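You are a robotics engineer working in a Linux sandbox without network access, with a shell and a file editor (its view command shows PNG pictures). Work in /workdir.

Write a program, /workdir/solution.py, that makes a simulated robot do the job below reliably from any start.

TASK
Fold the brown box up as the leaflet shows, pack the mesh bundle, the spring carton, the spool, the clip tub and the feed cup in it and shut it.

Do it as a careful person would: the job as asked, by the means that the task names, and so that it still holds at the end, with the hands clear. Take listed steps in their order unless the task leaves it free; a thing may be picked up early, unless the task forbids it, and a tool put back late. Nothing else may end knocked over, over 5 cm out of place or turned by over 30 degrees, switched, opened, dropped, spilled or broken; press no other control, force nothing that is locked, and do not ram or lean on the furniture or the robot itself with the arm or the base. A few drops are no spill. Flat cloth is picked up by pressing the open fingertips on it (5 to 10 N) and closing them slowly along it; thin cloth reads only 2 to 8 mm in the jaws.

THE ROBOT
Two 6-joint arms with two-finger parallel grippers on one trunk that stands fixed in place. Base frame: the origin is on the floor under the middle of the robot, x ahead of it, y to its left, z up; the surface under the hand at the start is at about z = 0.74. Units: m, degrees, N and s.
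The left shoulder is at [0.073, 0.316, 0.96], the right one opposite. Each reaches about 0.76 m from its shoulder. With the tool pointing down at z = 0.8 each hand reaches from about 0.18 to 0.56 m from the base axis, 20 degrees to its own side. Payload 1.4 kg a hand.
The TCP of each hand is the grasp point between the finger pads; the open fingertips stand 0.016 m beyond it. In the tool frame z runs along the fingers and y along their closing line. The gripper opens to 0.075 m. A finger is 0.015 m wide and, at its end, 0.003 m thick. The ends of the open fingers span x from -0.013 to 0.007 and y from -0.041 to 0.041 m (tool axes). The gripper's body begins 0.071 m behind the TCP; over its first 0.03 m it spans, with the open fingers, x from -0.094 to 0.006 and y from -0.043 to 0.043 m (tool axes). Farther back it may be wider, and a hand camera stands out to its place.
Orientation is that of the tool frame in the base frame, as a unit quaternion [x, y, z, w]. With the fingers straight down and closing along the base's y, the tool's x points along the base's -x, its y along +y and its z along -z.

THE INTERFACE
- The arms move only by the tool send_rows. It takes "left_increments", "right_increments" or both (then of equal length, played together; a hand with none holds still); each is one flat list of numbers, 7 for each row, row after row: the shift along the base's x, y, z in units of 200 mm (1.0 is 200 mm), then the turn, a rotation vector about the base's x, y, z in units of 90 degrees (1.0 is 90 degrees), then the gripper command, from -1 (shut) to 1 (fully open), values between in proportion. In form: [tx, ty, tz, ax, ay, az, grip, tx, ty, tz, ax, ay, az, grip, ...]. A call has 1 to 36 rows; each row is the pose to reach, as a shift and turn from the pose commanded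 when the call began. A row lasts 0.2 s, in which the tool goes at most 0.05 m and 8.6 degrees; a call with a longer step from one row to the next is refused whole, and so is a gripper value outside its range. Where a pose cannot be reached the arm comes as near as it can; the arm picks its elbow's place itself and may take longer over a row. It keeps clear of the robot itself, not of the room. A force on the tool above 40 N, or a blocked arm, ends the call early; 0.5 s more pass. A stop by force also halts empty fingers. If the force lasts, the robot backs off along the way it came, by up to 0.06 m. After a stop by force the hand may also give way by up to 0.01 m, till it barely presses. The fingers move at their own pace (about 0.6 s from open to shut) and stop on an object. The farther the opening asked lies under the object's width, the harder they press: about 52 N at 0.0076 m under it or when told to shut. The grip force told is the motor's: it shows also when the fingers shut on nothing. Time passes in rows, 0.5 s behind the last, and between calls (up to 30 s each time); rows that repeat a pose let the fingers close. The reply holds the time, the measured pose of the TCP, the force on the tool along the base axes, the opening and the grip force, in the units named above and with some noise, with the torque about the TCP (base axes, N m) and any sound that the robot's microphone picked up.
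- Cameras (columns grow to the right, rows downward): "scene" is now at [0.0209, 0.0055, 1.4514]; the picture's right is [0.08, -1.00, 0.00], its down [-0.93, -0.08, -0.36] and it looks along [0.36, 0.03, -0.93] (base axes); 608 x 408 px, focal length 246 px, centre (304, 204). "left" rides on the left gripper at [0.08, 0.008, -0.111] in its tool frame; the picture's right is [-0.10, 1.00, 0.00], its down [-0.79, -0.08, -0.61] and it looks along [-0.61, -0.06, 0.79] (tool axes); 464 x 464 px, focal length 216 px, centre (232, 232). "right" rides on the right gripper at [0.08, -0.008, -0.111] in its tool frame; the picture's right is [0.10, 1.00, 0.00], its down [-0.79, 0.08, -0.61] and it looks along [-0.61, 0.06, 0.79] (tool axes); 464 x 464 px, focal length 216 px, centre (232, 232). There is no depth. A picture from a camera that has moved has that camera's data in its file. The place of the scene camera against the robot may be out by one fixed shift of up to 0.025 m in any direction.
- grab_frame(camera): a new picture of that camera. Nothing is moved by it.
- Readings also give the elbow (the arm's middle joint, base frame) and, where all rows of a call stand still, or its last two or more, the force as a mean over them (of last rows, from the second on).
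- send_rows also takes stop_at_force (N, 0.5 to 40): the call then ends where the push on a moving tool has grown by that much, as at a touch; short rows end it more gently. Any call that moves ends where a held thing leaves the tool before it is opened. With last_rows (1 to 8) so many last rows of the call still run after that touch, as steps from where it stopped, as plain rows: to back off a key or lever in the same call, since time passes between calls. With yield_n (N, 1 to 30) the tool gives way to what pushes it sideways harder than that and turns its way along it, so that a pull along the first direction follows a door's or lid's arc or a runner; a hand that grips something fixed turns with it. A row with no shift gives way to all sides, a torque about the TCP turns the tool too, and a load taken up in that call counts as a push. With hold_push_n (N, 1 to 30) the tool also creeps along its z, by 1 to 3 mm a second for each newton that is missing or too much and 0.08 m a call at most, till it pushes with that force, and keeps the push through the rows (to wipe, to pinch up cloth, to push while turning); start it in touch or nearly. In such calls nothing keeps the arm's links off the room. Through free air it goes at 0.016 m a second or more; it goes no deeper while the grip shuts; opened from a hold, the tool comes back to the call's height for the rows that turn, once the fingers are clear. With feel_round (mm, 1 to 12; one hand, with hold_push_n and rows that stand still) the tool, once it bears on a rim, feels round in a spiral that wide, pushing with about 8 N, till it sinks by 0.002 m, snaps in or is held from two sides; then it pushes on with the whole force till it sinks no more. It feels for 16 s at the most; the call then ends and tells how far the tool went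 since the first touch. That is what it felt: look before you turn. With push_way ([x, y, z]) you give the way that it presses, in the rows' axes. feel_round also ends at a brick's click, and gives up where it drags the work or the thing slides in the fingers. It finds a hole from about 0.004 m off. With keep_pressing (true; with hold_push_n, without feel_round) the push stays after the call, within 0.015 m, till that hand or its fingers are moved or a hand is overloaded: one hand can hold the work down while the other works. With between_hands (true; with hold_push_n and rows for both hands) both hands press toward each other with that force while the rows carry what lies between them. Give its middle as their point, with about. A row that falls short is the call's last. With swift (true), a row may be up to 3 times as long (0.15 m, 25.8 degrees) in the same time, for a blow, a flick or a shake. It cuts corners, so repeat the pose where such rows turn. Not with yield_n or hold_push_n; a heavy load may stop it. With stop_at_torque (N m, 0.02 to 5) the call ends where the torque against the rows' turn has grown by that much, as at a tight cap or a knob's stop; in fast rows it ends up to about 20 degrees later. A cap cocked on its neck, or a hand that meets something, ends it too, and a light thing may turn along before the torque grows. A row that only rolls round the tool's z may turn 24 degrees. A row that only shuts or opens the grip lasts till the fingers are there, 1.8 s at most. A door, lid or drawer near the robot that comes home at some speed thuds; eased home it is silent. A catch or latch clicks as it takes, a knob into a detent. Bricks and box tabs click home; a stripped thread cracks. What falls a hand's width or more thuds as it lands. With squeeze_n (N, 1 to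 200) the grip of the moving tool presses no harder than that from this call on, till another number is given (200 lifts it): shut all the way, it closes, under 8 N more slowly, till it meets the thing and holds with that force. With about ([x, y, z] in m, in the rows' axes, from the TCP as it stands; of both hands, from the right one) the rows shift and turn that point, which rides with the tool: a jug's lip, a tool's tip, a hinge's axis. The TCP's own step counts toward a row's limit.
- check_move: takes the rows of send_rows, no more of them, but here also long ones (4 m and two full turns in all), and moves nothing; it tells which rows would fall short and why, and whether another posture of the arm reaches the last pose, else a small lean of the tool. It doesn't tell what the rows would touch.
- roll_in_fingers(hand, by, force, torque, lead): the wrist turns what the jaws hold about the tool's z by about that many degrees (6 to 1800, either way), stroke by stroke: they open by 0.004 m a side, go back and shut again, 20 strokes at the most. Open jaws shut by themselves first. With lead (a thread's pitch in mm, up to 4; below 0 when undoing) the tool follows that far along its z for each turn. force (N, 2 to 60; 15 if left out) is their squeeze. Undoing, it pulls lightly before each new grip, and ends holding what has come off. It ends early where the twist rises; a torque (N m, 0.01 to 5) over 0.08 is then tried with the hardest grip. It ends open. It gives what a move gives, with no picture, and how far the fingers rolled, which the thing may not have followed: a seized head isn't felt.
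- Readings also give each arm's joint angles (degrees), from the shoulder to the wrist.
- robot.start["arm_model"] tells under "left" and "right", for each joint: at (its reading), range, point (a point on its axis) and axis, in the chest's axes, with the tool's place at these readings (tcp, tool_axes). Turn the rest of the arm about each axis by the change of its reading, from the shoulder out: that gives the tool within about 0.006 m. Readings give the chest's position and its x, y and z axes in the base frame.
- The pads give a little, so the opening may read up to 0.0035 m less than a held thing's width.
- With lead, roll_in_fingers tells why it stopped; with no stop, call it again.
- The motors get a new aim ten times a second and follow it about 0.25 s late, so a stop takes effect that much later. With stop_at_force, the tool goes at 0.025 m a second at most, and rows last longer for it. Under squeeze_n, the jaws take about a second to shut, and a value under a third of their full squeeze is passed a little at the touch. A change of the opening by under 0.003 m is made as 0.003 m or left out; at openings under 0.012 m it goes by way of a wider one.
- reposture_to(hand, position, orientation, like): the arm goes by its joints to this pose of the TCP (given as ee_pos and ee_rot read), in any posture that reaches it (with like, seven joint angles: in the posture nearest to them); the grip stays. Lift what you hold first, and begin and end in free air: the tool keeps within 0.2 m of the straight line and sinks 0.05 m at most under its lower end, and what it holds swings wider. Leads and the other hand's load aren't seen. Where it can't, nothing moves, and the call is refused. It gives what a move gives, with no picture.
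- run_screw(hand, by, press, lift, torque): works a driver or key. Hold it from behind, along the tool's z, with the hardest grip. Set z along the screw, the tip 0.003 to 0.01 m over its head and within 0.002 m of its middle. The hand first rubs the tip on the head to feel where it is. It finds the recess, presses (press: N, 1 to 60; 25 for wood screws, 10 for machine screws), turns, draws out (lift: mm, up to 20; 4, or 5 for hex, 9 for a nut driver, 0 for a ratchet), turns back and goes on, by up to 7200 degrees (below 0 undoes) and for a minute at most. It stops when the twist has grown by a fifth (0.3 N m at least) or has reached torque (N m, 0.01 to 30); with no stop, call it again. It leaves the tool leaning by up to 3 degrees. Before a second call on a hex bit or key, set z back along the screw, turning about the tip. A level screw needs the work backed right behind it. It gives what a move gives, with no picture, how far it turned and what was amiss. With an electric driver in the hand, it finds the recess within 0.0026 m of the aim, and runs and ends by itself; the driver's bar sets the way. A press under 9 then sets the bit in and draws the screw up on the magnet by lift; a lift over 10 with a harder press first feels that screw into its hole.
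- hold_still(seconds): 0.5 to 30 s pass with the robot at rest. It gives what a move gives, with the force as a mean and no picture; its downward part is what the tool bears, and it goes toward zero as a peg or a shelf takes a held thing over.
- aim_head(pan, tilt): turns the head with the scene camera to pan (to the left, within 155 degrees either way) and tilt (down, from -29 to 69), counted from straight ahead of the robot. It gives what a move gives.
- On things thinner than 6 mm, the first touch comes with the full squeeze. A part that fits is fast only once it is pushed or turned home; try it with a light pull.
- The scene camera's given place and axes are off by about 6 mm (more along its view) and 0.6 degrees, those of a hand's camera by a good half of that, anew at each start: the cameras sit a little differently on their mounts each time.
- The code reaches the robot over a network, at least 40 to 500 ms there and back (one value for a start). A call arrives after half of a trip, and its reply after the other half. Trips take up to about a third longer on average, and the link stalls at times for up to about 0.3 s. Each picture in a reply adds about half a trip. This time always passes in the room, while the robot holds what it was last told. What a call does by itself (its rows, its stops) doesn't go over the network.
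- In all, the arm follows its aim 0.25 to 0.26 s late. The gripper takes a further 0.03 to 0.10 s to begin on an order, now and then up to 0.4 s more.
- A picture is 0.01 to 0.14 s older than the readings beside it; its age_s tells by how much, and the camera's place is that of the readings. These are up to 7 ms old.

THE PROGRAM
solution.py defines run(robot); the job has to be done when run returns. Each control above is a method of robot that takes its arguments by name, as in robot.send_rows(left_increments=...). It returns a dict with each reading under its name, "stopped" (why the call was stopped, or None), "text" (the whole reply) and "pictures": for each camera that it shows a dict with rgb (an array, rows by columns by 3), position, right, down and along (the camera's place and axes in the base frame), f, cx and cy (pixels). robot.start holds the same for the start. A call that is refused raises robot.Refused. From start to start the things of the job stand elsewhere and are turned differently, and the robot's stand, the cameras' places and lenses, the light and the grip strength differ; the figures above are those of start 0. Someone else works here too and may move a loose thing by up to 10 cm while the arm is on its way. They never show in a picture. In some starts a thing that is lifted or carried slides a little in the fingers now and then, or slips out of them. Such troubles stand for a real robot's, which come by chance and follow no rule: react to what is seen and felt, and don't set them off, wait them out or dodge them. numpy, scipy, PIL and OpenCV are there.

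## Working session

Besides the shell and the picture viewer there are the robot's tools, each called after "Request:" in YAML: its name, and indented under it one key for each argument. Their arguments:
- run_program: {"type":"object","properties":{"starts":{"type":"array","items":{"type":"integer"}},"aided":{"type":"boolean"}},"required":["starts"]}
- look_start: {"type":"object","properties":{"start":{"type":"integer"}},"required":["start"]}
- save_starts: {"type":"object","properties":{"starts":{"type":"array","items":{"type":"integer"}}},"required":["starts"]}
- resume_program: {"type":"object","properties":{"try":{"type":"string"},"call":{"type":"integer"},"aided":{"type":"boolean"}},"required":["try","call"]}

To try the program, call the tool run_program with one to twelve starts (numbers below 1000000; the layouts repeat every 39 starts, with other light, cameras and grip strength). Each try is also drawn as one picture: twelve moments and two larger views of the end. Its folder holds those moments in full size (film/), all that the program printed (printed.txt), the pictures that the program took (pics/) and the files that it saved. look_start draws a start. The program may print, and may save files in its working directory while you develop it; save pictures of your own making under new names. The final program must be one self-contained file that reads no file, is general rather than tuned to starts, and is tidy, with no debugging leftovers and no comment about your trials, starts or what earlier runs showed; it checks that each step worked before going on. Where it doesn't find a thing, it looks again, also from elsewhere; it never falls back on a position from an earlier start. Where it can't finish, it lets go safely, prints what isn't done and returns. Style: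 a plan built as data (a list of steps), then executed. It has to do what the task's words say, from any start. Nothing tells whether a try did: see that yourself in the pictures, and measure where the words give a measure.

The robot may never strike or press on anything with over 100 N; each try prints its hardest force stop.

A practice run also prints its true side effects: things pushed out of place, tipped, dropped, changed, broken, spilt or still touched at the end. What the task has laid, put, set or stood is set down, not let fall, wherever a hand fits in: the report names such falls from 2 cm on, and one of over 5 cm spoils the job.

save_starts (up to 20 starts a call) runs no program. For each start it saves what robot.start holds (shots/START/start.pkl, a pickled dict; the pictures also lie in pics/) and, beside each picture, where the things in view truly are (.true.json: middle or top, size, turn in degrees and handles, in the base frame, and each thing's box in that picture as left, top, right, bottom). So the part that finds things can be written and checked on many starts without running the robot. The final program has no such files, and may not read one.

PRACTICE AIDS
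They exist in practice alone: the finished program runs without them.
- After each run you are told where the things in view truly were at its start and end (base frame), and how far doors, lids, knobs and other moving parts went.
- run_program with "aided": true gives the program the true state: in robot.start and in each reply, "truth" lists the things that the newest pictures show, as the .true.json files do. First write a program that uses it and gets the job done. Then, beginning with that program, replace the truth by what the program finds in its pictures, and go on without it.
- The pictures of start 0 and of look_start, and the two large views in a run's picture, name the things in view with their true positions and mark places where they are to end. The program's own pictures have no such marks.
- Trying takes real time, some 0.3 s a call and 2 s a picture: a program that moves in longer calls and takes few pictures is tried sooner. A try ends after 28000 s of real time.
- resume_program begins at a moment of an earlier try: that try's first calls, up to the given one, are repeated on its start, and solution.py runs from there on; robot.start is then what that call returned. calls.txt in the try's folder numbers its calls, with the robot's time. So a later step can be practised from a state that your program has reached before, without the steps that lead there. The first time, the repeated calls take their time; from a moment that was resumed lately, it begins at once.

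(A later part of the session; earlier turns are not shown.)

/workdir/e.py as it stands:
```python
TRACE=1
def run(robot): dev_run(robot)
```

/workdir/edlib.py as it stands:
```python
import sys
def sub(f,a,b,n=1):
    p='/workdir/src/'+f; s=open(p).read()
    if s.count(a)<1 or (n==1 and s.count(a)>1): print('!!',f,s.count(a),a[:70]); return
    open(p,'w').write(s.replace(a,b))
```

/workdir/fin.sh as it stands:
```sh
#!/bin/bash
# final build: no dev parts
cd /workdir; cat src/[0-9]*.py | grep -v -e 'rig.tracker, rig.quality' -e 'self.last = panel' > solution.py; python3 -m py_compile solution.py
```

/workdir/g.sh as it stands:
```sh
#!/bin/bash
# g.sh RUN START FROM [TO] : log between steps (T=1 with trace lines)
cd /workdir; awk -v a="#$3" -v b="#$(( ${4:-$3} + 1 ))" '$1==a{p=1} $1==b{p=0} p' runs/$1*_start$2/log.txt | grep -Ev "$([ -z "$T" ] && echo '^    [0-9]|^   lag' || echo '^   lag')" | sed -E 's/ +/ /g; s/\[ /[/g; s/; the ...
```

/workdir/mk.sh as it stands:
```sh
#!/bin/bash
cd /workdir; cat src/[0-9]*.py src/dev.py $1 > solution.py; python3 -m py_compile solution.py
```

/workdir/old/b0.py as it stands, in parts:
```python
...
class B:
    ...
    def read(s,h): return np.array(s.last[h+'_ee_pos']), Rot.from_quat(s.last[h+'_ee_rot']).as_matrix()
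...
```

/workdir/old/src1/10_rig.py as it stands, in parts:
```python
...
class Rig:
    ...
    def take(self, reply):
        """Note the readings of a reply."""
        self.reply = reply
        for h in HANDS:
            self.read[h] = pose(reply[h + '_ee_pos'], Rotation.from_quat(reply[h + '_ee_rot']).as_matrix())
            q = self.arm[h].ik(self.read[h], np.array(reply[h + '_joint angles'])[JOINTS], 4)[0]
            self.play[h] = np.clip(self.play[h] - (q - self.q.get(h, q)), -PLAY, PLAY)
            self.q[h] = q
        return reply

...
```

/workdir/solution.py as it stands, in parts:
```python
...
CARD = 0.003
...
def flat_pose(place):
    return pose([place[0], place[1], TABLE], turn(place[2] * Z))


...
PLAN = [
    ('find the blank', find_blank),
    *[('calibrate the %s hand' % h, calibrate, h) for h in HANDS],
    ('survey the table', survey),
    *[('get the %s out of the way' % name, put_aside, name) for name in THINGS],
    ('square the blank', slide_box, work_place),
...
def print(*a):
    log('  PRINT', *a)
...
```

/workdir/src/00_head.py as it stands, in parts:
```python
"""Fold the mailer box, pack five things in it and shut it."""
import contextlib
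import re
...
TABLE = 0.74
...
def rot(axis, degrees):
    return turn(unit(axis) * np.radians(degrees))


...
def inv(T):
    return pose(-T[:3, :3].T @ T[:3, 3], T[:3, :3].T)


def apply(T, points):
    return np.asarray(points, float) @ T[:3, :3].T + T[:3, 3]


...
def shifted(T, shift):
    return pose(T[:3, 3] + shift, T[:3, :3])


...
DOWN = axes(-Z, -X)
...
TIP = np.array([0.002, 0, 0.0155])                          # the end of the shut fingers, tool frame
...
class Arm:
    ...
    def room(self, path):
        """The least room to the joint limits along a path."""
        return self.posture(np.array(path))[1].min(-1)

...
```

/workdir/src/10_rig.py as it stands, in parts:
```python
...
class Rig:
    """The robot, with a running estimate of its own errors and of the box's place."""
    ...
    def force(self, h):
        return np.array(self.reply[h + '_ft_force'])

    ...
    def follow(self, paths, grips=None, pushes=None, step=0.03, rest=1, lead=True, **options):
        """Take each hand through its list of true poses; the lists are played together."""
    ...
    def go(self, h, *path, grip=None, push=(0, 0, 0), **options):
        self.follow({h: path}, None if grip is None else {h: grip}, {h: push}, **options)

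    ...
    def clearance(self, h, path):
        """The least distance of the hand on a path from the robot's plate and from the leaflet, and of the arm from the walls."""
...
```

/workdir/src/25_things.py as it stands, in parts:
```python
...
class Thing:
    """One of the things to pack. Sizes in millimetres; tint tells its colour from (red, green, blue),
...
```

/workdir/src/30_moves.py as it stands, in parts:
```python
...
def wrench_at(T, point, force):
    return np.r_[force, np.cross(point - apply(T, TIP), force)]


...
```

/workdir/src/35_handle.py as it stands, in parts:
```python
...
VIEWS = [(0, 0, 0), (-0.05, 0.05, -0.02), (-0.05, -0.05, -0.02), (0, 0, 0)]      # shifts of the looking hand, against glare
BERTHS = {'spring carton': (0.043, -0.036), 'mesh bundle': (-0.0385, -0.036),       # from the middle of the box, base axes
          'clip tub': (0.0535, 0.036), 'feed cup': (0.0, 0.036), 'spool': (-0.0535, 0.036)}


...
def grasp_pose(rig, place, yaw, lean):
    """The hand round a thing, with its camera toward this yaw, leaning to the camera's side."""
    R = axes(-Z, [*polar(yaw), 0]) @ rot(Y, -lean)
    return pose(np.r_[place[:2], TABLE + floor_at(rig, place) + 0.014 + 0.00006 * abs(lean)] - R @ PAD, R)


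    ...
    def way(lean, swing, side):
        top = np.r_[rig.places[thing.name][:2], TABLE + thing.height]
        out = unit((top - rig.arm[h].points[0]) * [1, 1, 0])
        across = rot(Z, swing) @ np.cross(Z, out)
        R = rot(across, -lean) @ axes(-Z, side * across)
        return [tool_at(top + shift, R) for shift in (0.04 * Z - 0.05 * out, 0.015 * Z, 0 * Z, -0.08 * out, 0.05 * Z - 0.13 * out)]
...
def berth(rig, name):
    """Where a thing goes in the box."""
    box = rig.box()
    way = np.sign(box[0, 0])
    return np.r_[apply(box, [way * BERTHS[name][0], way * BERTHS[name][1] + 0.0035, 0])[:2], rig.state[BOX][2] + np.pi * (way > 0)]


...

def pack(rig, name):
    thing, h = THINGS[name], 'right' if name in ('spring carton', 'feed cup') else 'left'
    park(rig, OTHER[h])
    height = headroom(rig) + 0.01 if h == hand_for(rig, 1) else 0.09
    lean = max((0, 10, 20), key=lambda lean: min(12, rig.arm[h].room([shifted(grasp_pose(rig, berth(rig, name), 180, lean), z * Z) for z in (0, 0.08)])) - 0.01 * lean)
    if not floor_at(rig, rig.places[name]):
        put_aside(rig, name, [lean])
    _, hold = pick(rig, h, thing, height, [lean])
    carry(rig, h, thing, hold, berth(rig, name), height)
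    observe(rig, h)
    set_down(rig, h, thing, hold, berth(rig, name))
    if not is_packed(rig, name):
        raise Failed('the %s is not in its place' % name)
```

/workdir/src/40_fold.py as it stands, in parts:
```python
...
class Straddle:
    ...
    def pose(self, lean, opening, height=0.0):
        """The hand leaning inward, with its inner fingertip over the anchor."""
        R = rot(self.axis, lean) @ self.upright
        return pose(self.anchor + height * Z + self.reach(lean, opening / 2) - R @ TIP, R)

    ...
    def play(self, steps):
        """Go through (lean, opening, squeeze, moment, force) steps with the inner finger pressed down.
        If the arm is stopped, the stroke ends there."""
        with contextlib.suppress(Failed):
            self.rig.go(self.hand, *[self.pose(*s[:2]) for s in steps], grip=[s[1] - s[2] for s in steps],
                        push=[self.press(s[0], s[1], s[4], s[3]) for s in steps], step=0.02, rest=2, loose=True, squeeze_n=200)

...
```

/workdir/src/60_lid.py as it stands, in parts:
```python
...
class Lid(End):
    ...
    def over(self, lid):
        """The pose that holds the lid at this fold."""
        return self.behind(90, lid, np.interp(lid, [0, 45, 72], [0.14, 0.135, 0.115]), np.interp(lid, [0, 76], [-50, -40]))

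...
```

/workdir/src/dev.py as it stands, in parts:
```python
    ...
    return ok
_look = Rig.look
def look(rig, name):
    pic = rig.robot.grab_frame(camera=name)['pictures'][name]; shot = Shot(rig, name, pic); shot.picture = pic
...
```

```bash
cd /workdir && cat src/20_see.py src/25_things.py
```

```text
# ---------------------------------------------------------------- pictures

GRIPPER = MM * np.array([(x, y, z) for x in (7, -94) for y in (-41, 41) for z in (-67, -92)])
FINGER = MM * np.array([(6, 0, 12), (-3, 0, 15), (7, 19, -62), (7, 19, -70), (7, 4, -80), (7, -2, -72), (-50, 0, -35), (-94, 0, -58)])


class Shot:
    """A picture, in colours relative to the table's, and the readings that go with it."""

    def __init__(self, rig, name, picture):
        self.name, self.f, self.centre = name, picture['f'], np.array([picture['cx'], picture['cy']]) - 0.5
        self.given = pose(picture['position'], axes(picture['along'], picture['right']))
        self.own = np.zeros(picture['rgb'].shape[:2], 'f4')
        if name in HANDS:
            self.q, self.play = rig.q[name], rig.play[name]
            for part in [GRIPPER] + [(FINGER + Y * rig.width(name) / 2) * [1, s, 1] for s in (1, -1)]:
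                cv2.fillConvexPoly(self.own, cv2.convexHull(self.project(self.given, apply(rig.read[name], part)).astype('i4')), 1)
            self.own = cv2.dilate(self.own, np.ones((15, 15)))
        self.balls = np.vstack([rig.arm[h].balls(rig.tool(h)) for h in HANDS if h != name])
        self.colour = cv2.GaussianBlur(picture['rgb'].astype('f4'), (0, 0), 0.7) + 4
        if name not in rig.white:
            rig.white[name] = self.table_colour()
        self.colour /= rig.white[name]
        self.dark = 0.22 if name in HANDS else 0.45

    def table_colour(self):
        spots = np.stack(np.meshgrid(np.arange(0.33, 0.55, 0.005), np.arange(-0.55, 0.55, 0.005), TABLE), -1).reshape(-1, 3)
        colours = self.sample(self.colour, self.project(self.given, spots[~self.hides(self.given, spots)]), 0)
        level = colours.mean(1)
        grey = (level > 65) & (level < 190) & (np.ptp(colours, axis=1) < 0.27 * level)
        if grey.sum() < 50:
            raise Failed('the table is not in view')
        return np.median(colours[grey], 0).astype('f4')

    def project(self, camera, points):
        local = apply(inv(camera), points)
        return self.centre + self.f * local[..., :2] / np.maximum(local[..., 2:], 1e-3)

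    def rays(self, camera, pixels):
        return np.concatenate([(pixels - self.centre) / self.f, np.ones(pixels.shape[:-1] + (1,))], -1) @ camera[:3, :3].T

    def hides(self, camera, points):
        """Which points lie behind an arm."""
        sights, middles = points - camera[:3, 3], self.balls[:, :3] - camera[:3, 3]
        lengths = np.linalg.norm(sights, axis=-1, keepdims=True)
        along = np.clip(sights / lengths @ middles.T, 0, lengths)
        other = ((middles ** 2).sum(1) - 2 * along * (sights / lengths @ middles.T) + along ** 2 < self.balls[:, 3] ** 2).any(-1)
        return other | (self.sample(self.own, self.project(camera, points), 0) > 0)

    def sample(self, image, pixels, outside=np.nan):
        flat = pixels.reshape(-1, pixels.shape[-2] if pixels.ndim > 2 else 1, 2).astype('f4')
        values = cv2.remap(image, flat, None, cv2.INTER_LINEAR, borderValue=(outside,) * 3)
        return values.reshape(pixels.shape[:-1] + image.shape[2:])

    def plan_view(self, camera, centre, reach, cell, height=0.0):
        """The picture as seen from straight above on a level plane: its points and their colours."""
        steps = np.arange(-round(reach / cell), round(reach / cell) + 1) * cell
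        points = np.stack(np.meshgrid(centre[0] + steps, centre[1] + steps, TABLE + height, indexing='ij'), -1)[:, :, 0]
        return points, self.sample(self.colour, self.project(camera, points))


def warmth_of(colour):
    return (colour[..., 0] - colour[..., 2]) / (colour[..., 0] + colour[..., 2])


def brownness_of(colour):
    """About 0.24 on card, 0.08 on the floor and 0 on the table."""
    return np.minimum(warmth_of(colour), 1.8 * warmth_of(colour[..., [1, 0, 2]]))


# ---------------------------------------------------------------- seeing the box

def panel_rims():
    """Points along the rim of every panel (panel, x, y, outward x, outward y), and the rims as half planes."""
    samples, planes = [], np.zeros((len(NAMES), 7, 3))
    for k, panel in enumerate(PANELS.values()):
        for j, (a, b) in enumerate(zip(panel.corners, np.roll(panel.corners, -1, 0))):
            d, length = unit(b - a), np.linalg.norm(b - a)
            planes[k, j] = d[1], -d[0], a @ [-d[1], d[0]]
            samples += [(k, *(a + t * d), d[1], -d[0]) for t in np.arange(0.003, length - 0.0029, 0.004) if length > 0.012]
    samples = np.array(samples)
    from_tab = np.where(samples[:, 2] < -0.176, abs(abs(samples[:, 1]) - 0.05), 1)
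    samples[from_tab < 0.014, 2] -= 0.0029
    return samples[abs(from_tab - 0.016) > 0.003], planes


RIMS, RIM_PLANES = panel_rims()


def first_hit(frames, origin, rays):
    """The nearest panel on each ray, and its distance in lengths of the ray."""
    start = np.einsum('pji,pj->pi', frames[:, :3, :3], origin - frames[:, :3, 3])
    ways = rays @ frames[:, :3, :3]
    far = (CARD / 2 - start[:, 2:]) / (ways[..., 2] + 1e-12)
    spots = start[:, None, :2] + far[..., None] * ways[..., :2]
    inside = (spots @ RIM_PLANES[:, :, :2].transpose(0, 2, 1) + RIM_PLANES[:, None, :, 2]).max(-1) <= 0.0005
    far = np.where(inside & (far > 0), far, np.inf)
    return far.argmin(0), far.min(0)


class Tracker:
    """Fits the camera's pose in the box's frame, and the folds, to the edges in a picture."""

    def __init__(self, rig, shot):
        self.shot, self.box, self.edge = shot, rig.box(), rig.edge
        self.camera, self.folds = inv(self.box) @ rig.camera(shot), rig.state[FOLDS].copy()
        self.first = self.camera, self.folds.copy()
        self.slopes = slopes(lambda s: self.change(inv(rig.box(s)) @ rig.camera(shot, s), s[FOLDS]), rig.state)
        self.floor = np.diag(np.square([0.0005] * 3 + [0.002] * 3 + [0.008] * len(self.folds)))
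        self.prior = np.linalg.inv(self.slopes @ rig.cov @ self.slopes.T + np.diag(np.diag(self.floor) * (np.arange(20) < 6)))

    def change(self, camera, folds):
        return np.r_[twist_to(self.first[0], camera), folds - self.first[1]]

    def contours(self, rims, folds):
        """Those of the rim points that should show as an edge: the point on the blank, its pixel,
        the way across the edge, and what lies behind it: card (0), the table (1) or the floor (2)."""
        shot, camera, frames, panel = self.shot, self.camera, panel_frames(folds), rims[:, 0].astype(int)
        R = frames[panel, :3, :3]
        low, out = (R[..., :2] @ rims[:, 1:3, None])[..., 0] + frames[panel, :3, 3], (R[..., :2] @ rims[:, 3:5, None])[..., 0]
        pixels = shot.project(camera, low)
        along = shot.project(camera, low + MM * cross(out, R[..., 2])) - pixels
        across = np.c_[along[:, 1], -along[:, 0]] / (np.linalg.norm(along, axis=1, keepdims=True) + 1e-9)
        across *= np.sign(((shot.project(camera, low + MM * out) - pixels) * across).sum(1, keepdims=True))
        upper = ((shot.project(camera, low + CARD * R[..., 2]) - pixels) * across).sum(1) > 0
        points = low + CARD * R[..., 2] * upper[:, None]
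        pixels, depth = shot.project(camera, points), apply(inv(camera), points)[:, 2]
        beyond = shot.rays(camera, pixels + 2.5 * across)
        behind, far = first_hit(frames, camera[:3, 3], beyond)
        ground = apply(self.box, camera[:3, 3] + beyond * (camera[2, 3] / np.maximum(-beyond[:, 2:], 1e-3)))[:, 0] - self.edge
        bare = np.isinf(far)
        slanted = abs((frames[behind, :3, 2] * R[..., 2]).sum(1)) < 0.8
        shows = (np.where(bare, (ground > -0.1) & (ground < 0.375), slanted & (far > depth + 0.001)) & (depth > 0.03)
                 & (first_hit(frames, camera[:3, 3], shot.rays(camera, pixels - 0.5 * across))[1] > depth - 0.006)
                 & (abs(pixels - shot.centre) < shot.centre - 4).all(1) & (np.linalg.norm(along, axis=1) > 0.25 * MM * shot.f / depth)
                 & ~shot.hides(self.box @ camera, apply(self.box, points)))
        return panel[shows], np.c_[rims[:, 1:3], CARD * upper][shows], pixels[shows], across[shows], (bare * np.where(ground > 0.008, 1, 2))[shows]

    def search(self, pixels, across, bare, radius):
        """The best edge within so many pixels of each: its offset, its strength, and whether an edge there is sure to show."""
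        steps = np.arange(-radius - 3, radius + 3.1, 0.5)
        line = pixels[:, None] + steps[None, :, None] * across[:, None]
        along = across[:, None, ::-1] * [1, -1] * (1 if self.shot.name == 'scene' else 2.5)
        colour = np.mean([self.shot.sample(self.shot.colour, line + k * along) for k in (-1, 0, 1)], 0)
        warmth, light = brownness_of(colour), colour.mean(2)
        within, without = warmth[:, :-12] > 0.13, warmth[:, 12:] > 0.11
        outline = np.where(within & ~without & (light[:, 12:] > self.shot.dark), (warmth[:, 4:-8] - warmth[:, 8:-4]) / 0.06, 0)
        shading = np.where(within & without, abs(np.log(light[:, 4:-8] / light[:, 8:-4])) / 0.12, 0)
        edge = np.nan_to_num(np.where(bare[:, None], outline, shading))
        k = np.clip((edge * (1 - 0.3 * abs(steps[6:-6]) / radius)).argmax(1), 1, edge.shape[1] - 2)
        a, peak, b = (edge[np.arange(len(k)), k + d] for d in (-1, 0, 1))
        middle = len(steps) // 2
        dark = (light[:, middle - 6:middle + 7:12] < self.shot.dark + 0.08) & ~(warmth[:, middle - 6:middle + 7:12] > 0.13)
        return steps[6:-6][k] + 0.5 * np.clip(0.5 * (a - b) / (a - 2 * peak + b - 1e-9), -1, 1), peak, ~dark.any(1) & (bare < 2)

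    def scan(self, name, low, high, rims):
        """Try the angles of one fold; take the one whose edges show best."""
        k, scores, angles = NAMES.index(name), [], np.radians(np.arange(low, high + 1, 2.5))
        for angle in angles:
            self.folds[k - 1] = angle
            _, _, pixels, across, bare = self.contours(rims[CARRIES[k, rims[:, 0].astype(int)]], self.folds)
            offset, peak, free = self.search(pixels, across, bare, 2.5) if len(pixels) else np.zeros((3, 0))
            scores.append((np.where(bare, 1, 0.5) * ((peak > 1) / (1 + (offset / 2) ** 2) - 0.4 * free)).sum())
        self.folds[k - 1] = angles[np.argmax(scores)] if max(scores) > 2 else self.first[1][k - 1]
        return max(scores)

    def refine(self, rims, radii):
        """Tells how many edge points fit, and their share of those that should."""
        shot, creases = self.shot, np.array([[p.crease, p.axis] for p in PANELS.values()])[1:]
        for radius in radii:
            panel, spots, pixels, across, bare = self.contours(rims, self.folds)
            if len(panel) < 10:
                return 0, 0.0
            offset, peak, free = self.search(pixels, across, bare, radius)
            target = (pixels * across).sum(1) + offset
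            for _ in range(3):
                frames = panel_frames(self.folds)
                points = (frames[panel, :3, :3] @ spots[..., None])[..., 0] + frames[panel, :3, 3]
                local = apply(inv(self.camera), points)
                miss = (shot.project(self.camera, points) * across).sum(1) - target
                pull = shot.f / local[:, 2:] * np.c_[across, -(across * local[:, :2]).sum(1) / local[:, 2]] @ self.camera[:3, :3].T
                pivots, ways = np.moveaxis(creases @ frames[1:, :3, :3].transpose(0, 2, 1), 1, 0)
                swings = (cross(ways, points[:, None] - pivots - frames[1:, :3, 3]) * pull[:, None]).sum(-1) * CARRIES[1:, panel].T
                J = np.c_[-pull, -cross(points - self.camera[:3, 3], pull), swings]
                spread = max(0.7, radius / 5) * np.where(bare, 1, 2.5)
                weight = (peak > 1) / (1 + (miss / spread) ** 2) / (1.5 * spread) ** 2
                self.info = J.T @ (J * weight[:, None])
                step = -np.linalg.solve(self.info + self.prior, J.T @ (weight * miss) + self.prior @ self.change(self.camera, self.folds))
                self.camera, self.folds = nudged(self.camera, step[:6]), self.folds + step[6:]
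        fits = (peak > 1) & (abs(miss) < 1.5) & (bare > 0)
        self.last = panel, pixels, bare, fits, free, (peak > 1) & (abs(miss) < 3)
        return fits.sum(), fits.sum() / max(1, ((bare > 0) & (free | fits)).sum())

    def teach(self, rig):
        """Take the fit into the running estimate."""
        one, gain = np.eye(len(self.prior)), rig.cov @ self.slopes.T
        info = np.linalg.solve(one + self.info @ self.floor, self.info)
        rig.state = rig.state + gain @ self.prior @ self.change(self.camera, self.folds)
        rig.cov = rig.cov - gain @ info @ np.linalg.solve(one + self.slopes @ gain @ info, gain.T)
        rig.cov = (rig.cov + rig.cov.T) / 2


def match_box(rig, shot, reach, yaws):
    """The box's place, near the believed one, at which it best covers the card-coloured ground."""
    cell, size, camera, best = 0.004, 95, rig.camera(shot), (0, rig.state[BOX].copy())
    points, colour = shot.plan_view(camera, rig.state[BOX], reach + size * cell, cell)
    warmth, seen = warmth_of(colour), (colour.mean(2) > 0.5) & (points[..., 0] > rig.edge)
    ground = np.where((warmth > 0.13) & (warmth < 0.5), 1, np.where((warmth < 0.13) & seen, -1, 0)).astype('f4')
    for yaw in rig.state[BOX][2] + np.radians(yaws):
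        inside, box = np.zeros((2 * size + 1,) * 2, 'u1'), flat_pose([*rig.state[BOX][:2], yaw])
        for corners in panel_corners(rig.state[FOLDS]):
            sights = apply(box, corners) - camera[:3, 3]
            shadow = camera[:3, 3] + sights * (camera[2, 3] - TABLE) / np.maximum(-sights[:, 2:], 0.01) - box[:3, 3]
            cv2.fillPoly(inside, [np.round((shadow[:, 1::-1] / cell + size) * 16).astype('i4')], 1, shift=4)
        score = cv2.matchTemplate(ground, (2.0 * inside - cv2.dilate(inside, np.ones((17, 17)))).astype('f4'), cv2.TM_CCORR)
        if score.max() > best[0]:
            row, column = np.unravel_index(score.argmax(), score.shape)
            best = score.max(), np.r_[points[row + size, column + size, :2], yaw]
    return best[1]


def track(rig, shot, loose, start):
    """Fit the box from this place on. Tells how many edge points fit, their share, and the tracker."""
    tracker, known = Tracker(rig, shot), np.ones(len(NAMES), bool)
    tracker.camera = inv(flat_pose(start)) @ rig.camera(shot)
    for name, _, _ in loose:
        known &= ~CARRIES[NAMES.index(name)]
    tracker.refine(RIMS[known[RIMS[:, 0].astype(int)]], (5, 3) if shot.name == 'scene' else (14, 9, 6, 4))
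    for k, (name, low, high) in enumerate(loose):
        later = CARRIES[[NAMES.index(n) for n, _, _ in loose[k + 1:] if CARRIES[NAMES.index(name), NAMES.index(n)]]].any(0)
        tracker.scan(name, low, high, RIMS[~later[RIMS[:, 0].astype(int)]])
    return *tracker.refine(RIMS, (3, 2, 2) if shot.name == 'scene' else (5, 3, 3)), tracker


def fit_box(rig, shot, loose=(), start=None):
    """Learn from a picture where the box is and how it is folded; loose lists (panel, least angle, greatest angle)
    for the folds that may be anywhere in that range. Tells whether the picture fitted."""
    count, share, tracker = track(rig, shot, loose, rig.state[BOX] if start is None else start)
    if share < 0.8 and start is None:
        cov = rig.cov.copy()
        rig.doubt(BOX, [0.012, 0.012, 0.03])
        shifts = [np.r_[far * polar(way), 0] for far in (0.014, 0.028) for way in range(0, 360, 90)]
        slid = max((track(rig, shot, loose, rig.state[BOX] + shift) for shift in shifts), key=lambda fit: fit[0] * fit[1] ** 2)
        if slid[0] >= 60 and slid[0] * slid[1] ** 2 > 1.3 * count * share ** 2:
            count, share, tracker = slid
        else:
            rig.cov = cov
    rig.tracker, rig.quality = tracker, (count, round(share, 2))
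    if count < (110 if shot.name == 'scene' else 40) or share < 0.55:
        return False
    tracker.teach(rig)
    return True


# ---------------------------------------------------------------- seeing the things and the table

class Thing:
    """One of the things to pack. Sizes in millimetres; tint tells its colour from (red, green, blue),
    that colour reaches so deep down from its top, and label is the share of its top that is white."""

    def __init__(self, name, size, squeeze, tint=None, deep=0, label=None):
        self.name, self.squeeze, self.tint, self.deep, self.label = name, squeeze, tint, deep * MM, label
        self.length, self.width, self.height = np.multiply(size, MM)
        self.round = self.length == self.width
        self.radius = self.length / 2 if self.round else np.hypot(self.length, self.width) / 2

    def outline(self, place, share=1):
        """Its rim on the table when it stands at (x, y, yaw)."""
        rim = polar(np.arange(0, 360, 15)).T if self.round else np.array([(1, 1), (-1, 1), (-1, -1), (1, -1)])
        return apply(flat_pose(place), np.c_[rim * [self.length / 2, self.width / 2] * share, np.zeros(len(rim))])


THINGS = {thing.name: thing for thing in (
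    Thing('mesh bundle', (79, 54, 21), 14, lambda r, g, b: (r < 0.84 * g) & (b < 0.96 * g) & (b > r) & (g < 0.85), 14, (0.28, 1)),
    Thing('spring carton', (70, 36, 26), 14, lambda r, g, b: (b < np.where(g > 1.15, 0.68, 0.45) * g) & (r > g) & (r - g < 0.7 * (g - b)), 26),
    Thing('spool', (50, 50, 24), 16, lambda r, g, b: (r < 0.78 * b) & (g < 0.88 * b), 24, 0.72),
    Thing('clip tub', (49, 49, 29), 14, lambda r, g, b: g < 0.46 * r, 6),
    Thing('feed cup', (42, 42, 30), 12))}


def pattern(points, margin):
    """A template in cells of a millimetre: the shape round these points, less a margin outside it."""
    inside = np.zeros((131, 131), 'u1')
    cv2.fillConvexPoly(inside, cv2.convexHull(np.round((points[:, 1::-1] / MM + 65) * 16).astype('i4')), 1, shift=4)
    return cv2.GaussianBlur((2.0 * inside - cv2.dilate(inside, np.ones((2 * margin + 1,) * 2))).astype('f4'), (0, 0), 2) / float(inside.sum())


def find_rim(thing, colour, cell):
    """How well a thin pale ring of the thing's size shows round each cell."""
    blue = cv2.GaussianBlur(np.log(np.nan_to_num(colour[..., 2], nan=1)), (0, 0), 0.0012 / cell)
    pale = (abs(warmth_of(colour)) < 0.17) & (colour[..., 2] > 0.7)

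    def at(image, radius, way):
        return np.roll(image, -np.round(radius * way / cell).astype(int), (0, 1))
    radius = thing.radius - 0.0015
    return np.mean([np.clip(at(blue, radius, way) - np.maximum(at(blue, radius - 0.006, way), at(blue, radius + 0.006, way)), -0.05, 0.15)
                    * at(pale, radius, way) for way in polar(np.arange(0, 360, 15)).T], 0) / 0.053


def find_thing(rig, shot, thing, centre, reach, floor=0.0):
    """Where (x, y, yaw) a thing stands within reach of a point, and how well it shows there (about 1 when plainly)."""
    camera, cell = rig.camera(shot), 0.002 if reach > 0.15 else 0.001
    points, colour = shot.plan_view(camera, centre, reach + 0.07, cell, floor + thing.height)
    allowed = (abs(points[..., :2] - centre[:2]).max(-1) <= reach) & (points[..., 0] > rig.edge)
    if thing.tint is None:
        score = cv2.GaussianBlur(find_rim(thing, colour, cell), (0, 0), 1) * allowed
        return np.r_[points.reshape(-1, 3)[score.argmax(), :2], 0], score.max()
    tinted = thing.tint(*np.moveaxis(colour, -1, 0)).astype('f4')
    near = points.reshape(-1, 3)[(cv2.blur(tinted, (round(thing.length / cell),) * 2) * allowed).argmax()]
    if reach > 0.15:
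        return find_thing(rig, shot, thing, near, 0.03, floor)
    tinted = cv2.morphologyEx(tinted, cv2.MORPH_CLOSE, np.ones((11, 11)))
    pale = np.nan_to_num(colour.min(2), nan=0.5)
    white = np.clip((pale / cv2.blur(pale, (61, 61)) - 1.1) / 0.3, 0, 1)
    row, column = np.round((near - points[0, 0])[:2] / cell).astype(int)
    part, best = (slice(max(0, row - 85), row + 86), slice(max(0, column - 85), column + 86)), (0, np.r_[near[:2], 0])
    for yaw in np.radians([0] if thing.round else np.arange(0, 180, 3)):
        top = thing.outline([*near[:2], yaw]) + (floor + thing.height) * Z
        foot = top + (camera[:3, 3] - top + thing.deep * Z) * thing.deep / (camera[2, 3] - top[0, 2] + thing.deep)
        score = cv2.matchTemplate(tinted[part], pattern(np.vstack([top, foot]) - near, 12), cv2.TM_CCORR)
        if thing.label:
            label = cv2.matchTemplate(white[part], pattern(thing.outline([0, 0, yaw], thing.label), 5), cv2.TM_CCORR)
            score = np.clip(score, 0, 0.3) * (1 + 2 * label) + 0.2 * score
        if score.max() > best[0]:
            best = score.max(), np.r_[points[part][65:, 65:][np.unravel_index(score.argmax(), score.shape)][:2], yaw]
    return best[1], best[0] / 0.7


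def bare_table(rig, shot):
    """A plan view of the table: its points, their colours, and which of them show the bare top."""
    points, colour = shot.plan_view(rig.camera(shot), (0.45, 0), 0.78, 0.004)
    return points, colour, (np.ptp(colour, axis=2) < 0.13 * colour.mean(2)) & (abs(colour.mean(2) - 1) < 0.38)


def find_table(rig, shot):
    """Find the table's ends, its front edge and the foot of the leaflet."""
    points, colour, bare = bare_table(rig, shot)
    x, y = points[:, 0, 0], points[0, :, 1]
    green = np.clip((colour[..., 1] / colour[..., ::2].max(2) - 1.08) / 0.03, -1, 1)
    green = np.nan_to_num(green * (colour.mean(2) > 0.3) * ~shot.hides(rig.camera(shot), points))[(x > 0.33) & (x < 0.74)].mean(0)
    rise, cells = np.convolve(green, np.r_[np.ones(8), -np.ones(8)], 'same'), round(2 * HALF_TABLE / (y[1] - y[0]))
    rig.middle = y[np.argmax(rise[cells:] - rise[:-cells])] + HALF_TABLE
    top = (bare | (warmth_of(colour) > 0.13) & (colour.mean(2) > 0.9))[:, abs(y - rig.middle) < 0.45].mean(1)
    rig.edge = x[np.argmax((np.convolve(top > 0.6 * top.max(), np.ones(10))[9:] == 10) & (x > 0.2))]
    white = (colour.min(2) > 1.3) & ~shot.hides(rig.camera(shot), points) & (x > rig.edge + 0.24)[:, None] & (abs(y) < 0.48)
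    white = cv2.morphologyEx(white.astype('u1'), cv2.MORPH_OPEN, np.ones((1, 12)))
    first = np.argmax(white.sum(1) > 35)
    if not first:
        raise Failed('the leaflet is not in view')
    low = white[max(0, first - 12):first + 14]
    across, foot = y[low.any(0)], x[max(0, first - 12) + low.argmax(0)][low.any(0)]
    line = cv2.fitLine(np.float32([across, foot]).T, cv2.DIST_L1, 0, 1e-4, 1e-4).ravel()
    skew, across = line[1] / line[0], across[abs(foot - line[3] - (across - line[2]) * line[1] / line[0]) < 0.01]
    rig.leaflet = np.array([line[3] - skew * line[2] - 0.005, skew, min(across[0], across[-1] - 0.42), max(across[-1], across[0] + 0.42)])
```

```bash
cd /workdir && ./fin.sh && python3 - <<'E'
import ast,re,collections
s=open('solution.py').read(); t=ast.parse(s)
names=collections.Counter(re.findall(r'[A-Za-z_]\w*',s))
defs=[]
for n in ast.walk(t):
    if isinstance(n,(ast.FunctionDef,ast.ClassDef)): defs.append(n.name)
    if isinstance(n,ast.Assign):
        for g in n.targets:
            for m in ast.walk(g):
                if isinstance(m,ast.Name): defs.append(m.id)
                if isinstance(m,ast.Attribute): defs.append(m.attr)
print('once:',[d for d in set(defs) if names[d]<2])
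for f in ast.walk(t):
    if isinstance(f,ast.FunctionDef):
        loads={m.id for m in ast.walk(f) if isinstance(m,ast.Name) and isinstance(m.ctx,ast.Load)}
        stores={m.id for m in ast.walk(f) if isinstance(m,ast.Name) and isinstance(m.ctx,ast.Store)}|{a.arg for a in f.args.args}
        u=stores-loads-{'_','self'}
        if u: print(f.name,u)
print(max(map(len,s.split('\n'))), sum(len(l)>140 for l in s.split('\n')))
E
grep -n -i -E 'truth|trial|start [0-9]|debug|run [0-9]' solution.py
```

```text
once: ['subtract', 'run']
167 14
325:        self.reply = {name: value for name, value in reply.items() if name not in ('pictures', 'truth')}
```

```bash
cd /workdir && T=1 ./g.sh 134 42 9 9 | cut -c1-150 | head -40; T=1 ./g.sh 134 52 9 9 | cut -c1-150 | head -30; awk 'length>140{print FILENAME": "FNR": "$0}' src/[0-9]*.py
```

```text
#9 square the blank @87 t166
 88 l [256 -416.8 314.9] [228.6 -347 314.4] g 74.9 0 0 F [0 1 -2]
 89 r [-17.5 158.3 58.2] [21 222.8 58.3] g 75.1 0 0 F [0 1 2]
 90 r 73 0.96 (325 -81 159) e[12 -3 0.4]
 91 l [4.9 -106.4 57.2] [-5.9 -32.7 64.8] g 74.9 0 -6 F [0 0 2]
 92 r [1.6 191.5 10.4] g 0.0 40 -1 F [0 -1 2]
 92 l [0.5 -69.3 11.5] g 0.0 36 -6 F [1 0 1]
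 93 H13 r [1.7 192.8 0.4] g 0.0 40 -1 F [0 -1 18]
 93 H17 l [0.8 -70.4 -0.3] g 0.0 37 -5 F [-2 1 13]
 ! 94 ['row 6 (right hand): 40 N ', [6, 1]] 
 94 B314,-75,159.0 r [3.3 190.2 1 ] g 0.0 0 -5 F [-1 0 1]
 94 l [2.2 -74.9 1.1] g 0.0 36 -8 F [5 -3 1]
 PRINT square the blank: row 6 (right hand): the force on the tool passed its limit at 40 N (the readings are from after the stop)
 95 l [1.6 -89.2 1.2] [-3.8 -59.9 5.4] g 30.1 0 -8 F [0 -1 1]
 96 l [4.5 -91 55.7] [-1 -61.7 59.6] g 30.1 0 -7 F [1 0 -2]
 97 l [3.2 -90.6 79.7] [-2.2 -61.2 83.6] g 30.1 0 -7 F [1 -1 -2]
 99 l [242.4 -402 316.1] [231.6 -373.9 315.9] g 30.1 0 0 F [-1 0 2]
 100 B315,-70,159.1 r [0.5 180.1 0.3] [14.8 206.2 3.3] g 29.9 0 -6 F [-2 0 3]
 101 r [-6.8 176.2 60 ] [7.7 202.4 62 ] g 30.1 0 -4 F [0 2 -2]
 102 r [-7.3 175.9 68.2] [7.3 202.1 70.2] g 30.1 0 -4 F [1 0 -3]
 104 r [-16 281.4 316.3] [-26.7 309.5 316.4] g 30.1 0 0 F [0 -2 -2]
 105 s 242 1.0 (327 -75 159) e[12 -5 -0.1]
 106 r [-18 158.5 59 ] [20.5 222.7 59.2] g 74.9 0 0 F [0 1 2]
 107 r 77 0.96 (328 -72 159) e[12 -3 0.4]
 108 l [5.7 -106.9 57.3] [-5 -33.1 64.5] g 74.9 0 -6 F [-1 0 2]
 109 r [1.8 190.2 11.7] g 0.0 40 0 F [0 2 3]
 109 l [1.1 -69.4 13 ] g 0.0 39 -6 F [-1 0 2]
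 110 H13 r [1.4 191 0.3] g 0.0 40 -1 F [-1 1 18]
 110 H17 l [2 -70.7 -0.5] g 0.0 39 -5 F [1 0 13]
 111 B318,-64,159.2 H11 r [0.1 182 0.1] g 0.0 40 -4 F [2 7 16]
 111 H18 l [2.8 -83 -1.1] g 0.0 39 -7 F [-3 6 8]
 112 B330,-37,162.1 H9 r [-14.7 147.1 -0 ] g 0.0 40 -2 F [3 8 12]
 112 H15 l [7 -120.7 -0.7] g 0.0 39 -5 F [-2 4 9]
 113 B337,-16,165.2 H12 r [-25.5 120.2 -0.1] g 0.0 40 -1 F [4 8 14]
 113 H16 l [12.9 -144.5 -0.7] g 0.0 40 -5 F [-5 4 10]
 114 B344,4,168.0 H9 r [-34.2 94.3 -0.5] g 0.0 40 -1 F [3 9 13]
 114 H16 l [17.9 -168.1 -0.7] g 0.0 39 -5 F [-3 3 9]
 115 B351,24,171.0 H9 r [-44.4 66.9 -0.5] g 0.0 40 -1 F [3 9 14]
 115 H16 l [22.8 -189.7 -0.5] g 0.0 39 -5 F [-3 3 9]
 116 B358,42,173.2 H9 r [-53.4 40.4 -0.7] g 0.0 40 0 F [1 7 13]
#9 square the blank @67 t124
 68 r [-160.5 438.9 314.2] [-207.9 496.6 314.5] g 74.6 0 0 F [-1 0 2]
 69 r [38.3 195.2 58.8] [-35.8 186.2 59 ] g 74.6 0 0 F [0 0 2]
 70 r 72 0.99 (394 116 141) e[2 -1 -0.1]
 71 l [10.6 -105.4 60.2] [-10.7 -34 64 ] g 74.6 0 -3 F [-1 0 2]
 72 r [1.1 192.7 12.1] g 0.0 39 0 F [0 0 1]
 72 l [0.7 -69.1 14.9] g 0.0 40 -3 F [0 -1 1]
 73 H9 r [1 193.1 2.3] g 0.0 39 0 F [0 -1 20]
 73 H19 l [1.2 -69.2 0.8] g 0.0 39 -3 F [2 1 9]
 74 H7 r [-1.9 192.7 2.1] g 0.0 39 3 F [8 6 18]
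 74 H20 l [2.6 -70 0.4] g 0.0 40 -3 F [-5 1 6]
 75 B398,119,146.2 H8 r [-23.5 185.5 2 ] g 0.0 39 3 F [8 5 17]
 75 H19 l [10.8 -74.7 0.7] g 0.0 39 -3 F [-7 0 5]
 76 B402,120,151.0 H8 r [-46.9 178.6 2.1] g 0.0 39 1 F [8 5 16]
 76 H19 l [20 -74.6 0.5] g 0.0 39 -3 F [-6 -2 6]
 77 B403,121,155.1 H8 r [-68 168.9 1.8] g 0.0 39 0 F [8 8 16]
 77 H19 l [29 -72.2 0.6] g 0.0 40 -3 F [-6 -2 6]
 78 B404,121,159.0 H8 r [-85.7 159.8 1.8] g 0.0 39 -1 F [8 6 15]
 78 H17 l [37.4 -67.9 0.8] g 0.0 40 -3 F [-5 -3 6]
 ! 79 ['row 4 (right hand): 40 N ', [4, 1]] 
 79 B404,121,160.2 r [-88.1 160 4 ] g 0.0 0 0 F [1 -1 1]
 79 l [37.7 -66.9 2 ] g 0.0 40 -4 F [4 1 2]
 PRINT square the blank: row 4 (right hand): the force on the tool passed its limit at 40 N (the readings are from after the stop)
 80 l [49.6 -76.9 2.3] [27.6 -56.4 4.1] g 30.1 0 -3 F [4 2 1]
 81 l [52.1 -75.9 59.4] [30.1 -55.4 61.1] g 30.1 0 -3 F [0 0 -1]
 82 l [50.6 -76.6 82.3] [28.6 -56.1 84 ] g 30.1 0 -3 F [0 0 -2]
 84 l [288 -109 314.2] [269 -85.7 314.1] g 30.1 0 0 F [-1 2 -1]
 85 B405,121,160.9 r [-76.6 166.8 3.7] [-100.8 148.9 3.7] g 30.1 0 0 F [1 -3 1]
 86 r [-77.4 166.5 61.2] [-101.5 148.5 61.3] g 30.1 0 0 F [0 4 -2]
 87 r [-77.4 166.2 65.4] [-101.6 148.3 65.5] g 30.1 0 0 F [1 2 -1]
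src/20_see.py: 139:         return panel[shows], np.c_[rims[:, 1:3], CARD * upper][shows], pixels[shows], across[shows], (bare * np.where(ground > 0.008, 1, 2))[shows]
src/25_things.py: 23:     Thing('spring carton', (70, 36, 26), 14, lambda r, g, b: (b < np.where(g > 1.15, 0.68, 0.45) * g) & (r > g) & (r - g < 0.7 * (g - b)), 26),
src/25_things.py: 33:     return cv2.GaussianBlur((2.0 * inside - cv2.dilate(inside, np.ones((2 * margin + 1,) * 2))).astype('f4'), (0, 0), 2) / float(inside.sum())
src/30_moves.py: 178:         h, *hold = max([(*spot, lean, yaw) for spot in spots for lean in (10, 0, 22, 35) for yaw in (0, 40, -40, 80, -80)], key=lambda c: ease(*c))
src/30_moves.py: 197:             rig.follow({h: [rig.goal[h], paths[h][k]] for h in holds}, pushes={h: friction[h] * ways[h] - force[h] * Z for h in holds}, step=0.012)
src/35_handle.py: 15:     views = [('scene', None)] + [(h, pose([x, SIDE[h] * y + rig.middle, 0.94], rot(Y, -15) @ DOWN)) for y in (0.42, 0.22) for x in (0.3, 0.45) for h in HANDS]
src/35_handle.py: 69:             ease = min(10, rig.arm[h].room(path), 3 + 500 * rig.clearance(h, path), 1 + 1000 * finger_room(rig, thing, T, thing.width + 0.02))
src/35_handle.py: 148:     return any((abs(apply(inv(flat_pose(p)), rim)[:, :2] - [0, (front + back) / 2]) < np.array([side, (back - front) / 2]) + margin).all(1).any()
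src/35_handle.py: 181:     best = max([(lean, swing, side) for lean in (45, 55, 62) for swing in (0, 15, -15, 30, -30) for side in (1, -1)], key=lambda c: rig.ease(h, way(*c)))
src/35_handle.py: 230:     lean = max((0, 10, 20), key=lambda lean: min(12, rig.arm[h].room([shifted(grasp_pose(rig, berth(rig, name), 180, lean), z * Z) for z in (0, 0.08)])) - 0.01 * lean)
src/40_fold.py: 61:             rig.go(h, self.pose(lean, opening, max(0.008, apply(rig.goal[h], TIP)[2] - TABLE)), self.pose(lean, opening, 0.008), grip=opening)
src/40_fold.py: 123:             steps.append((lean, opening - NAIL, np.interp(fold, [125, 145], [0.001, 0.002]), np.interp(fold, [115, 128, 145], [0.1, 0, -0.35]),
src/50_front.py: 142:                 rig.go(h, T, push=wrench_at(T, apply(T, [-0.094, 0, -0.071]), -force * Z), step=0.01, rest=30 if force > 27 else 2, loose=True)
src/60_lid.py: 82:             rig.follow({h: [self.over(lid)], other: [T]}, pushes={h: -force * Z, other: wrench_at(T, touch, -13 * Z)}, step=0.005, loose=True)
```

```bash
cd /workdir && cp -r src old/src_134 && python3 - <<'E'
exec(open('/workdir/edlib.py').read())
sub('10_rig.py', '''        self.reply = {name: value for name, value in reply.items() if name not in ('pictures', 'truth')}
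''', '''        self.reply = reply
''')
sub('dev.py', '''_look = Rig.look
''', '''_take = Rig.take
def take(rig, reply):
    _take(rig, reply); rig.reply = {k: v for k, v in reply.items() if k not in ('pictures', 'truth')}
    return reply
Rig.take = take
_look = Rig.look
''')
sub('20_see.py', '''        return panel[shows], np.c_[rims[:, 1:3], CARD * upper][shows], pixels[shows], across[shows], (bare * np.where(ground > 0.008, 1, 2))[shows]
''', '''        spots, backdrop = np.c_[rims[:, 1:3], CARD * upper], bare * np.where(ground > 0.008, 1, 2)
        return panel[shows], spots[shows], pixels[shows], across[shows], backdrop[shows]
''')
sub('25_things.py', '''    Thing('spring carton', (70, 36, 26), 14, lambda r, g, b: (b''', '''    Thing('spring carton', (70, 36, 26), 14,
          lambda r, g, b: (b''')
sub('25_things.py', '''    return cv2.GaussianBlur((2.0 * inside - cv2.dilate(inside, np.ones((2 * margin + 1,) * 2))).astype('f4'), (0, 0), 2) / float(inside.sum())
''', '''    signed = 2.0 * inside - cv2.dilate(inside, np.ones((2 * margin + 1,) * 2))
    return cv2.GaussianBlur(signed.astype('f4'), (0, 0), 2) / float(inside.sum())
''')
sub('30_moves.py', '''        h, *hold = max([(*spot, lean, yaw) for spot in spots for lean in (10, 0, 22, 35) for yaw in (0, 40, -40, 80, -80)], key=lambda c: ease(*c))
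''', '''        h, *hold = max([(*spot, lean, yaw) for spot in spots for lean in (10, 0, 22, 35) for yaw in (0, 40, -40, 80, -80)],
                       key=lambda choice: ease(*choice))
''')
sub('30_moves.py', '''            rig.follow({h: [rig.goal[h], paths[h][k]] for h in holds}, pushes={h: friction[h] * ways[h] - force[h] * Z for h in holds}, step=0.012)
''', '''            pushes = {h: friction[h] * ways[h] - force[h] * Z for h in holds}
            rig.follow({h: [rig.goal[h], paths[h][k]] for h in holds}, pushes=pushes, step=0.012)
''')
sub('35_handle.py', '''rot(Y, -15) @ DOWN)) for y in (0.42, 0.22)''', '''rot(Y, -15) @ DOWN))
                                 for y in (0.42, 0.22)''')
sub('35_handle.py', '''3 + 500 * rig.clearance(h, path), 1 + 1000 * finger_room''', '''3 + 500 * rig.clearance(h, path),
                       1 + 1000 * finger_room''')
sub('35_handle.py', '''    return any((abs(apply(inv(flat_pose(p)), rim)[:, :2] - [0, (front + back) / 2]) < np.array([side, (back - front) / 2]) + margin).all(1).any()
               for p, side, front, back in zones)
''', '''    for zone, side, front, back in zones:
        x, y, _ = apply(inv(flat_pose(zone)), rim).T
        if ((abs(x) < side + margin) & (y > front - margin) & (y < back + margin)).any():
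            return True
    return False
''')
sub('35_handle.py', '''for side in (1, -1)], key=lambda c: rig.ease(h, way(*c)))''', '''for side in (1, -1)],
               key=lambda choice: rig.ease(h, way(*choice)))''')
sub('35_handle.py', '''def pack(rig, name):
    thing, h =''', '''def pack(rig, name):
    def ease(lean):
        T = grasp_pose(rig, berth(rig, name), 180, lean)
        return min(12, rig.arm[h].room([T, shifted(T, 0.08 * Z)])) - 0.01 * lean
    thing, h =''')
sub('35_handle.py', '''    lean = max((0, 10, 20), key=lambda lean: min(12, rig.arm[h].room([shifted(grasp_pose(rig, berth(rig, name), 180, lean), z * Z) for z in (0, 0.08)])) - 0.01 * lean)
''', '''    lean = max((0, 10, 20), key=ease)
''')
sub('40_fold.py', '''            rig.go(h, self.pose(lean, opening, max(0.008, apply(rig.goal[h], TIP)[2] - TABLE)), self.pose(lean, opening, 0.008), grip=opening)
''', '''            height = max(0.008, apply(rig.goal[h], TIP)[2] - TABLE)
            rig.go(h, self.pose(lean, opening, height), self.pose(lean, opening, 0.008), grip=opening)
''')
sub('40_fold.py', '''np.interp(fold, [125, 145], [0.001, 0.002]), np.interp(fold, [115, 128, 145], [0.1, 0, -0.35]),
                          np.interp''', '''np.interp(fold, [125, 145], [0.001, 0.002]),
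                          np.interp(fold, [115, 128, 145], [0.1, 0, -0.35]), np.interp''')
sub('50_front.py', '''            with contextlib.suppress(Failed):
                rig.go(h, T, push=wrench_at(T, apply(T, [-0.094, 0, -0.071]), -force * Z), step=0.01, rest=30 if force > 27 else 2, loose=True)
''', '''            push = wrench_at(T, apply(T, [-0.094, 0, -0.071]), -force * Z)
            with contextlib.suppress(Failed):
                rig.go(h, T, push=push, step=0.01, rest=30 if force > 27 else 2, loose=True)
''')
sub('60_lid.py', '''            rig.follow({h: [self.over(lid)], other: [T]}, pushes={h: -force * Z, other: wrench_at(T, touch, -13 * Z)}, step=0.005, loose=True)
''', '''            pushes = {h: -force * Z, other: wrench_at(T, touch, -13 * Z)}
            rig.follow({h: [self.over(lid)], other: [T]}, pushes=pushes, step=0.005, loose=True)
''')
sub('00_head.py', '''"""Fold the mailer box, pack five things in it and shut it."""
''', '''"""Fold the mailer box as the leaflet shows, pack five things in it and shut it.

PLAN, at the end of the file, lists the steps. One running estimate holds the errors of the arms and cameras, the
box's place and the angle of every fold; each picture of the box's edges improves it. The joints are soft, so
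forces are set by aiming beyond what is touched. Every step checks its outcome and is tried again if need be.
"""
''')
E
awk 'length>140{print FILENAME": "FNR": "$0}' src/[0-9]*.py; ./fin.sh; wc solution.py; grep -n -i -E 'truth|trial|debug' solution.py
```

```text
  1975  12953 100420 solution.py
```

```bash
cd /workdir && python3 - <<'E'
exec(open('/workdir/edlib.py').read())
sub('35_handle.py', '''BERTHS = {'spring carton': (0.043, -0.036), 'mesh bundle': (-0.0385, -0.036),       # from the middle of the box, base axes
          'clip tub': (0.0535, 0.036), 'feed cup': (0.0, 0.036), 'spool': (-0.0535, 0.036)}
''', '''BERTHS = {'mesh bundle': (-0.0385, -0.036), 'spring carton': (0.043, -0.036),       # from the middle of the box, base axes
          'spool': (0.0535, 0.036), 'clip tub': (-0.0035, 0.036), 'feed cup': (-0.057, 0.036)}
''')
E
./mk.sh e.py
```

```text
(no output)
```

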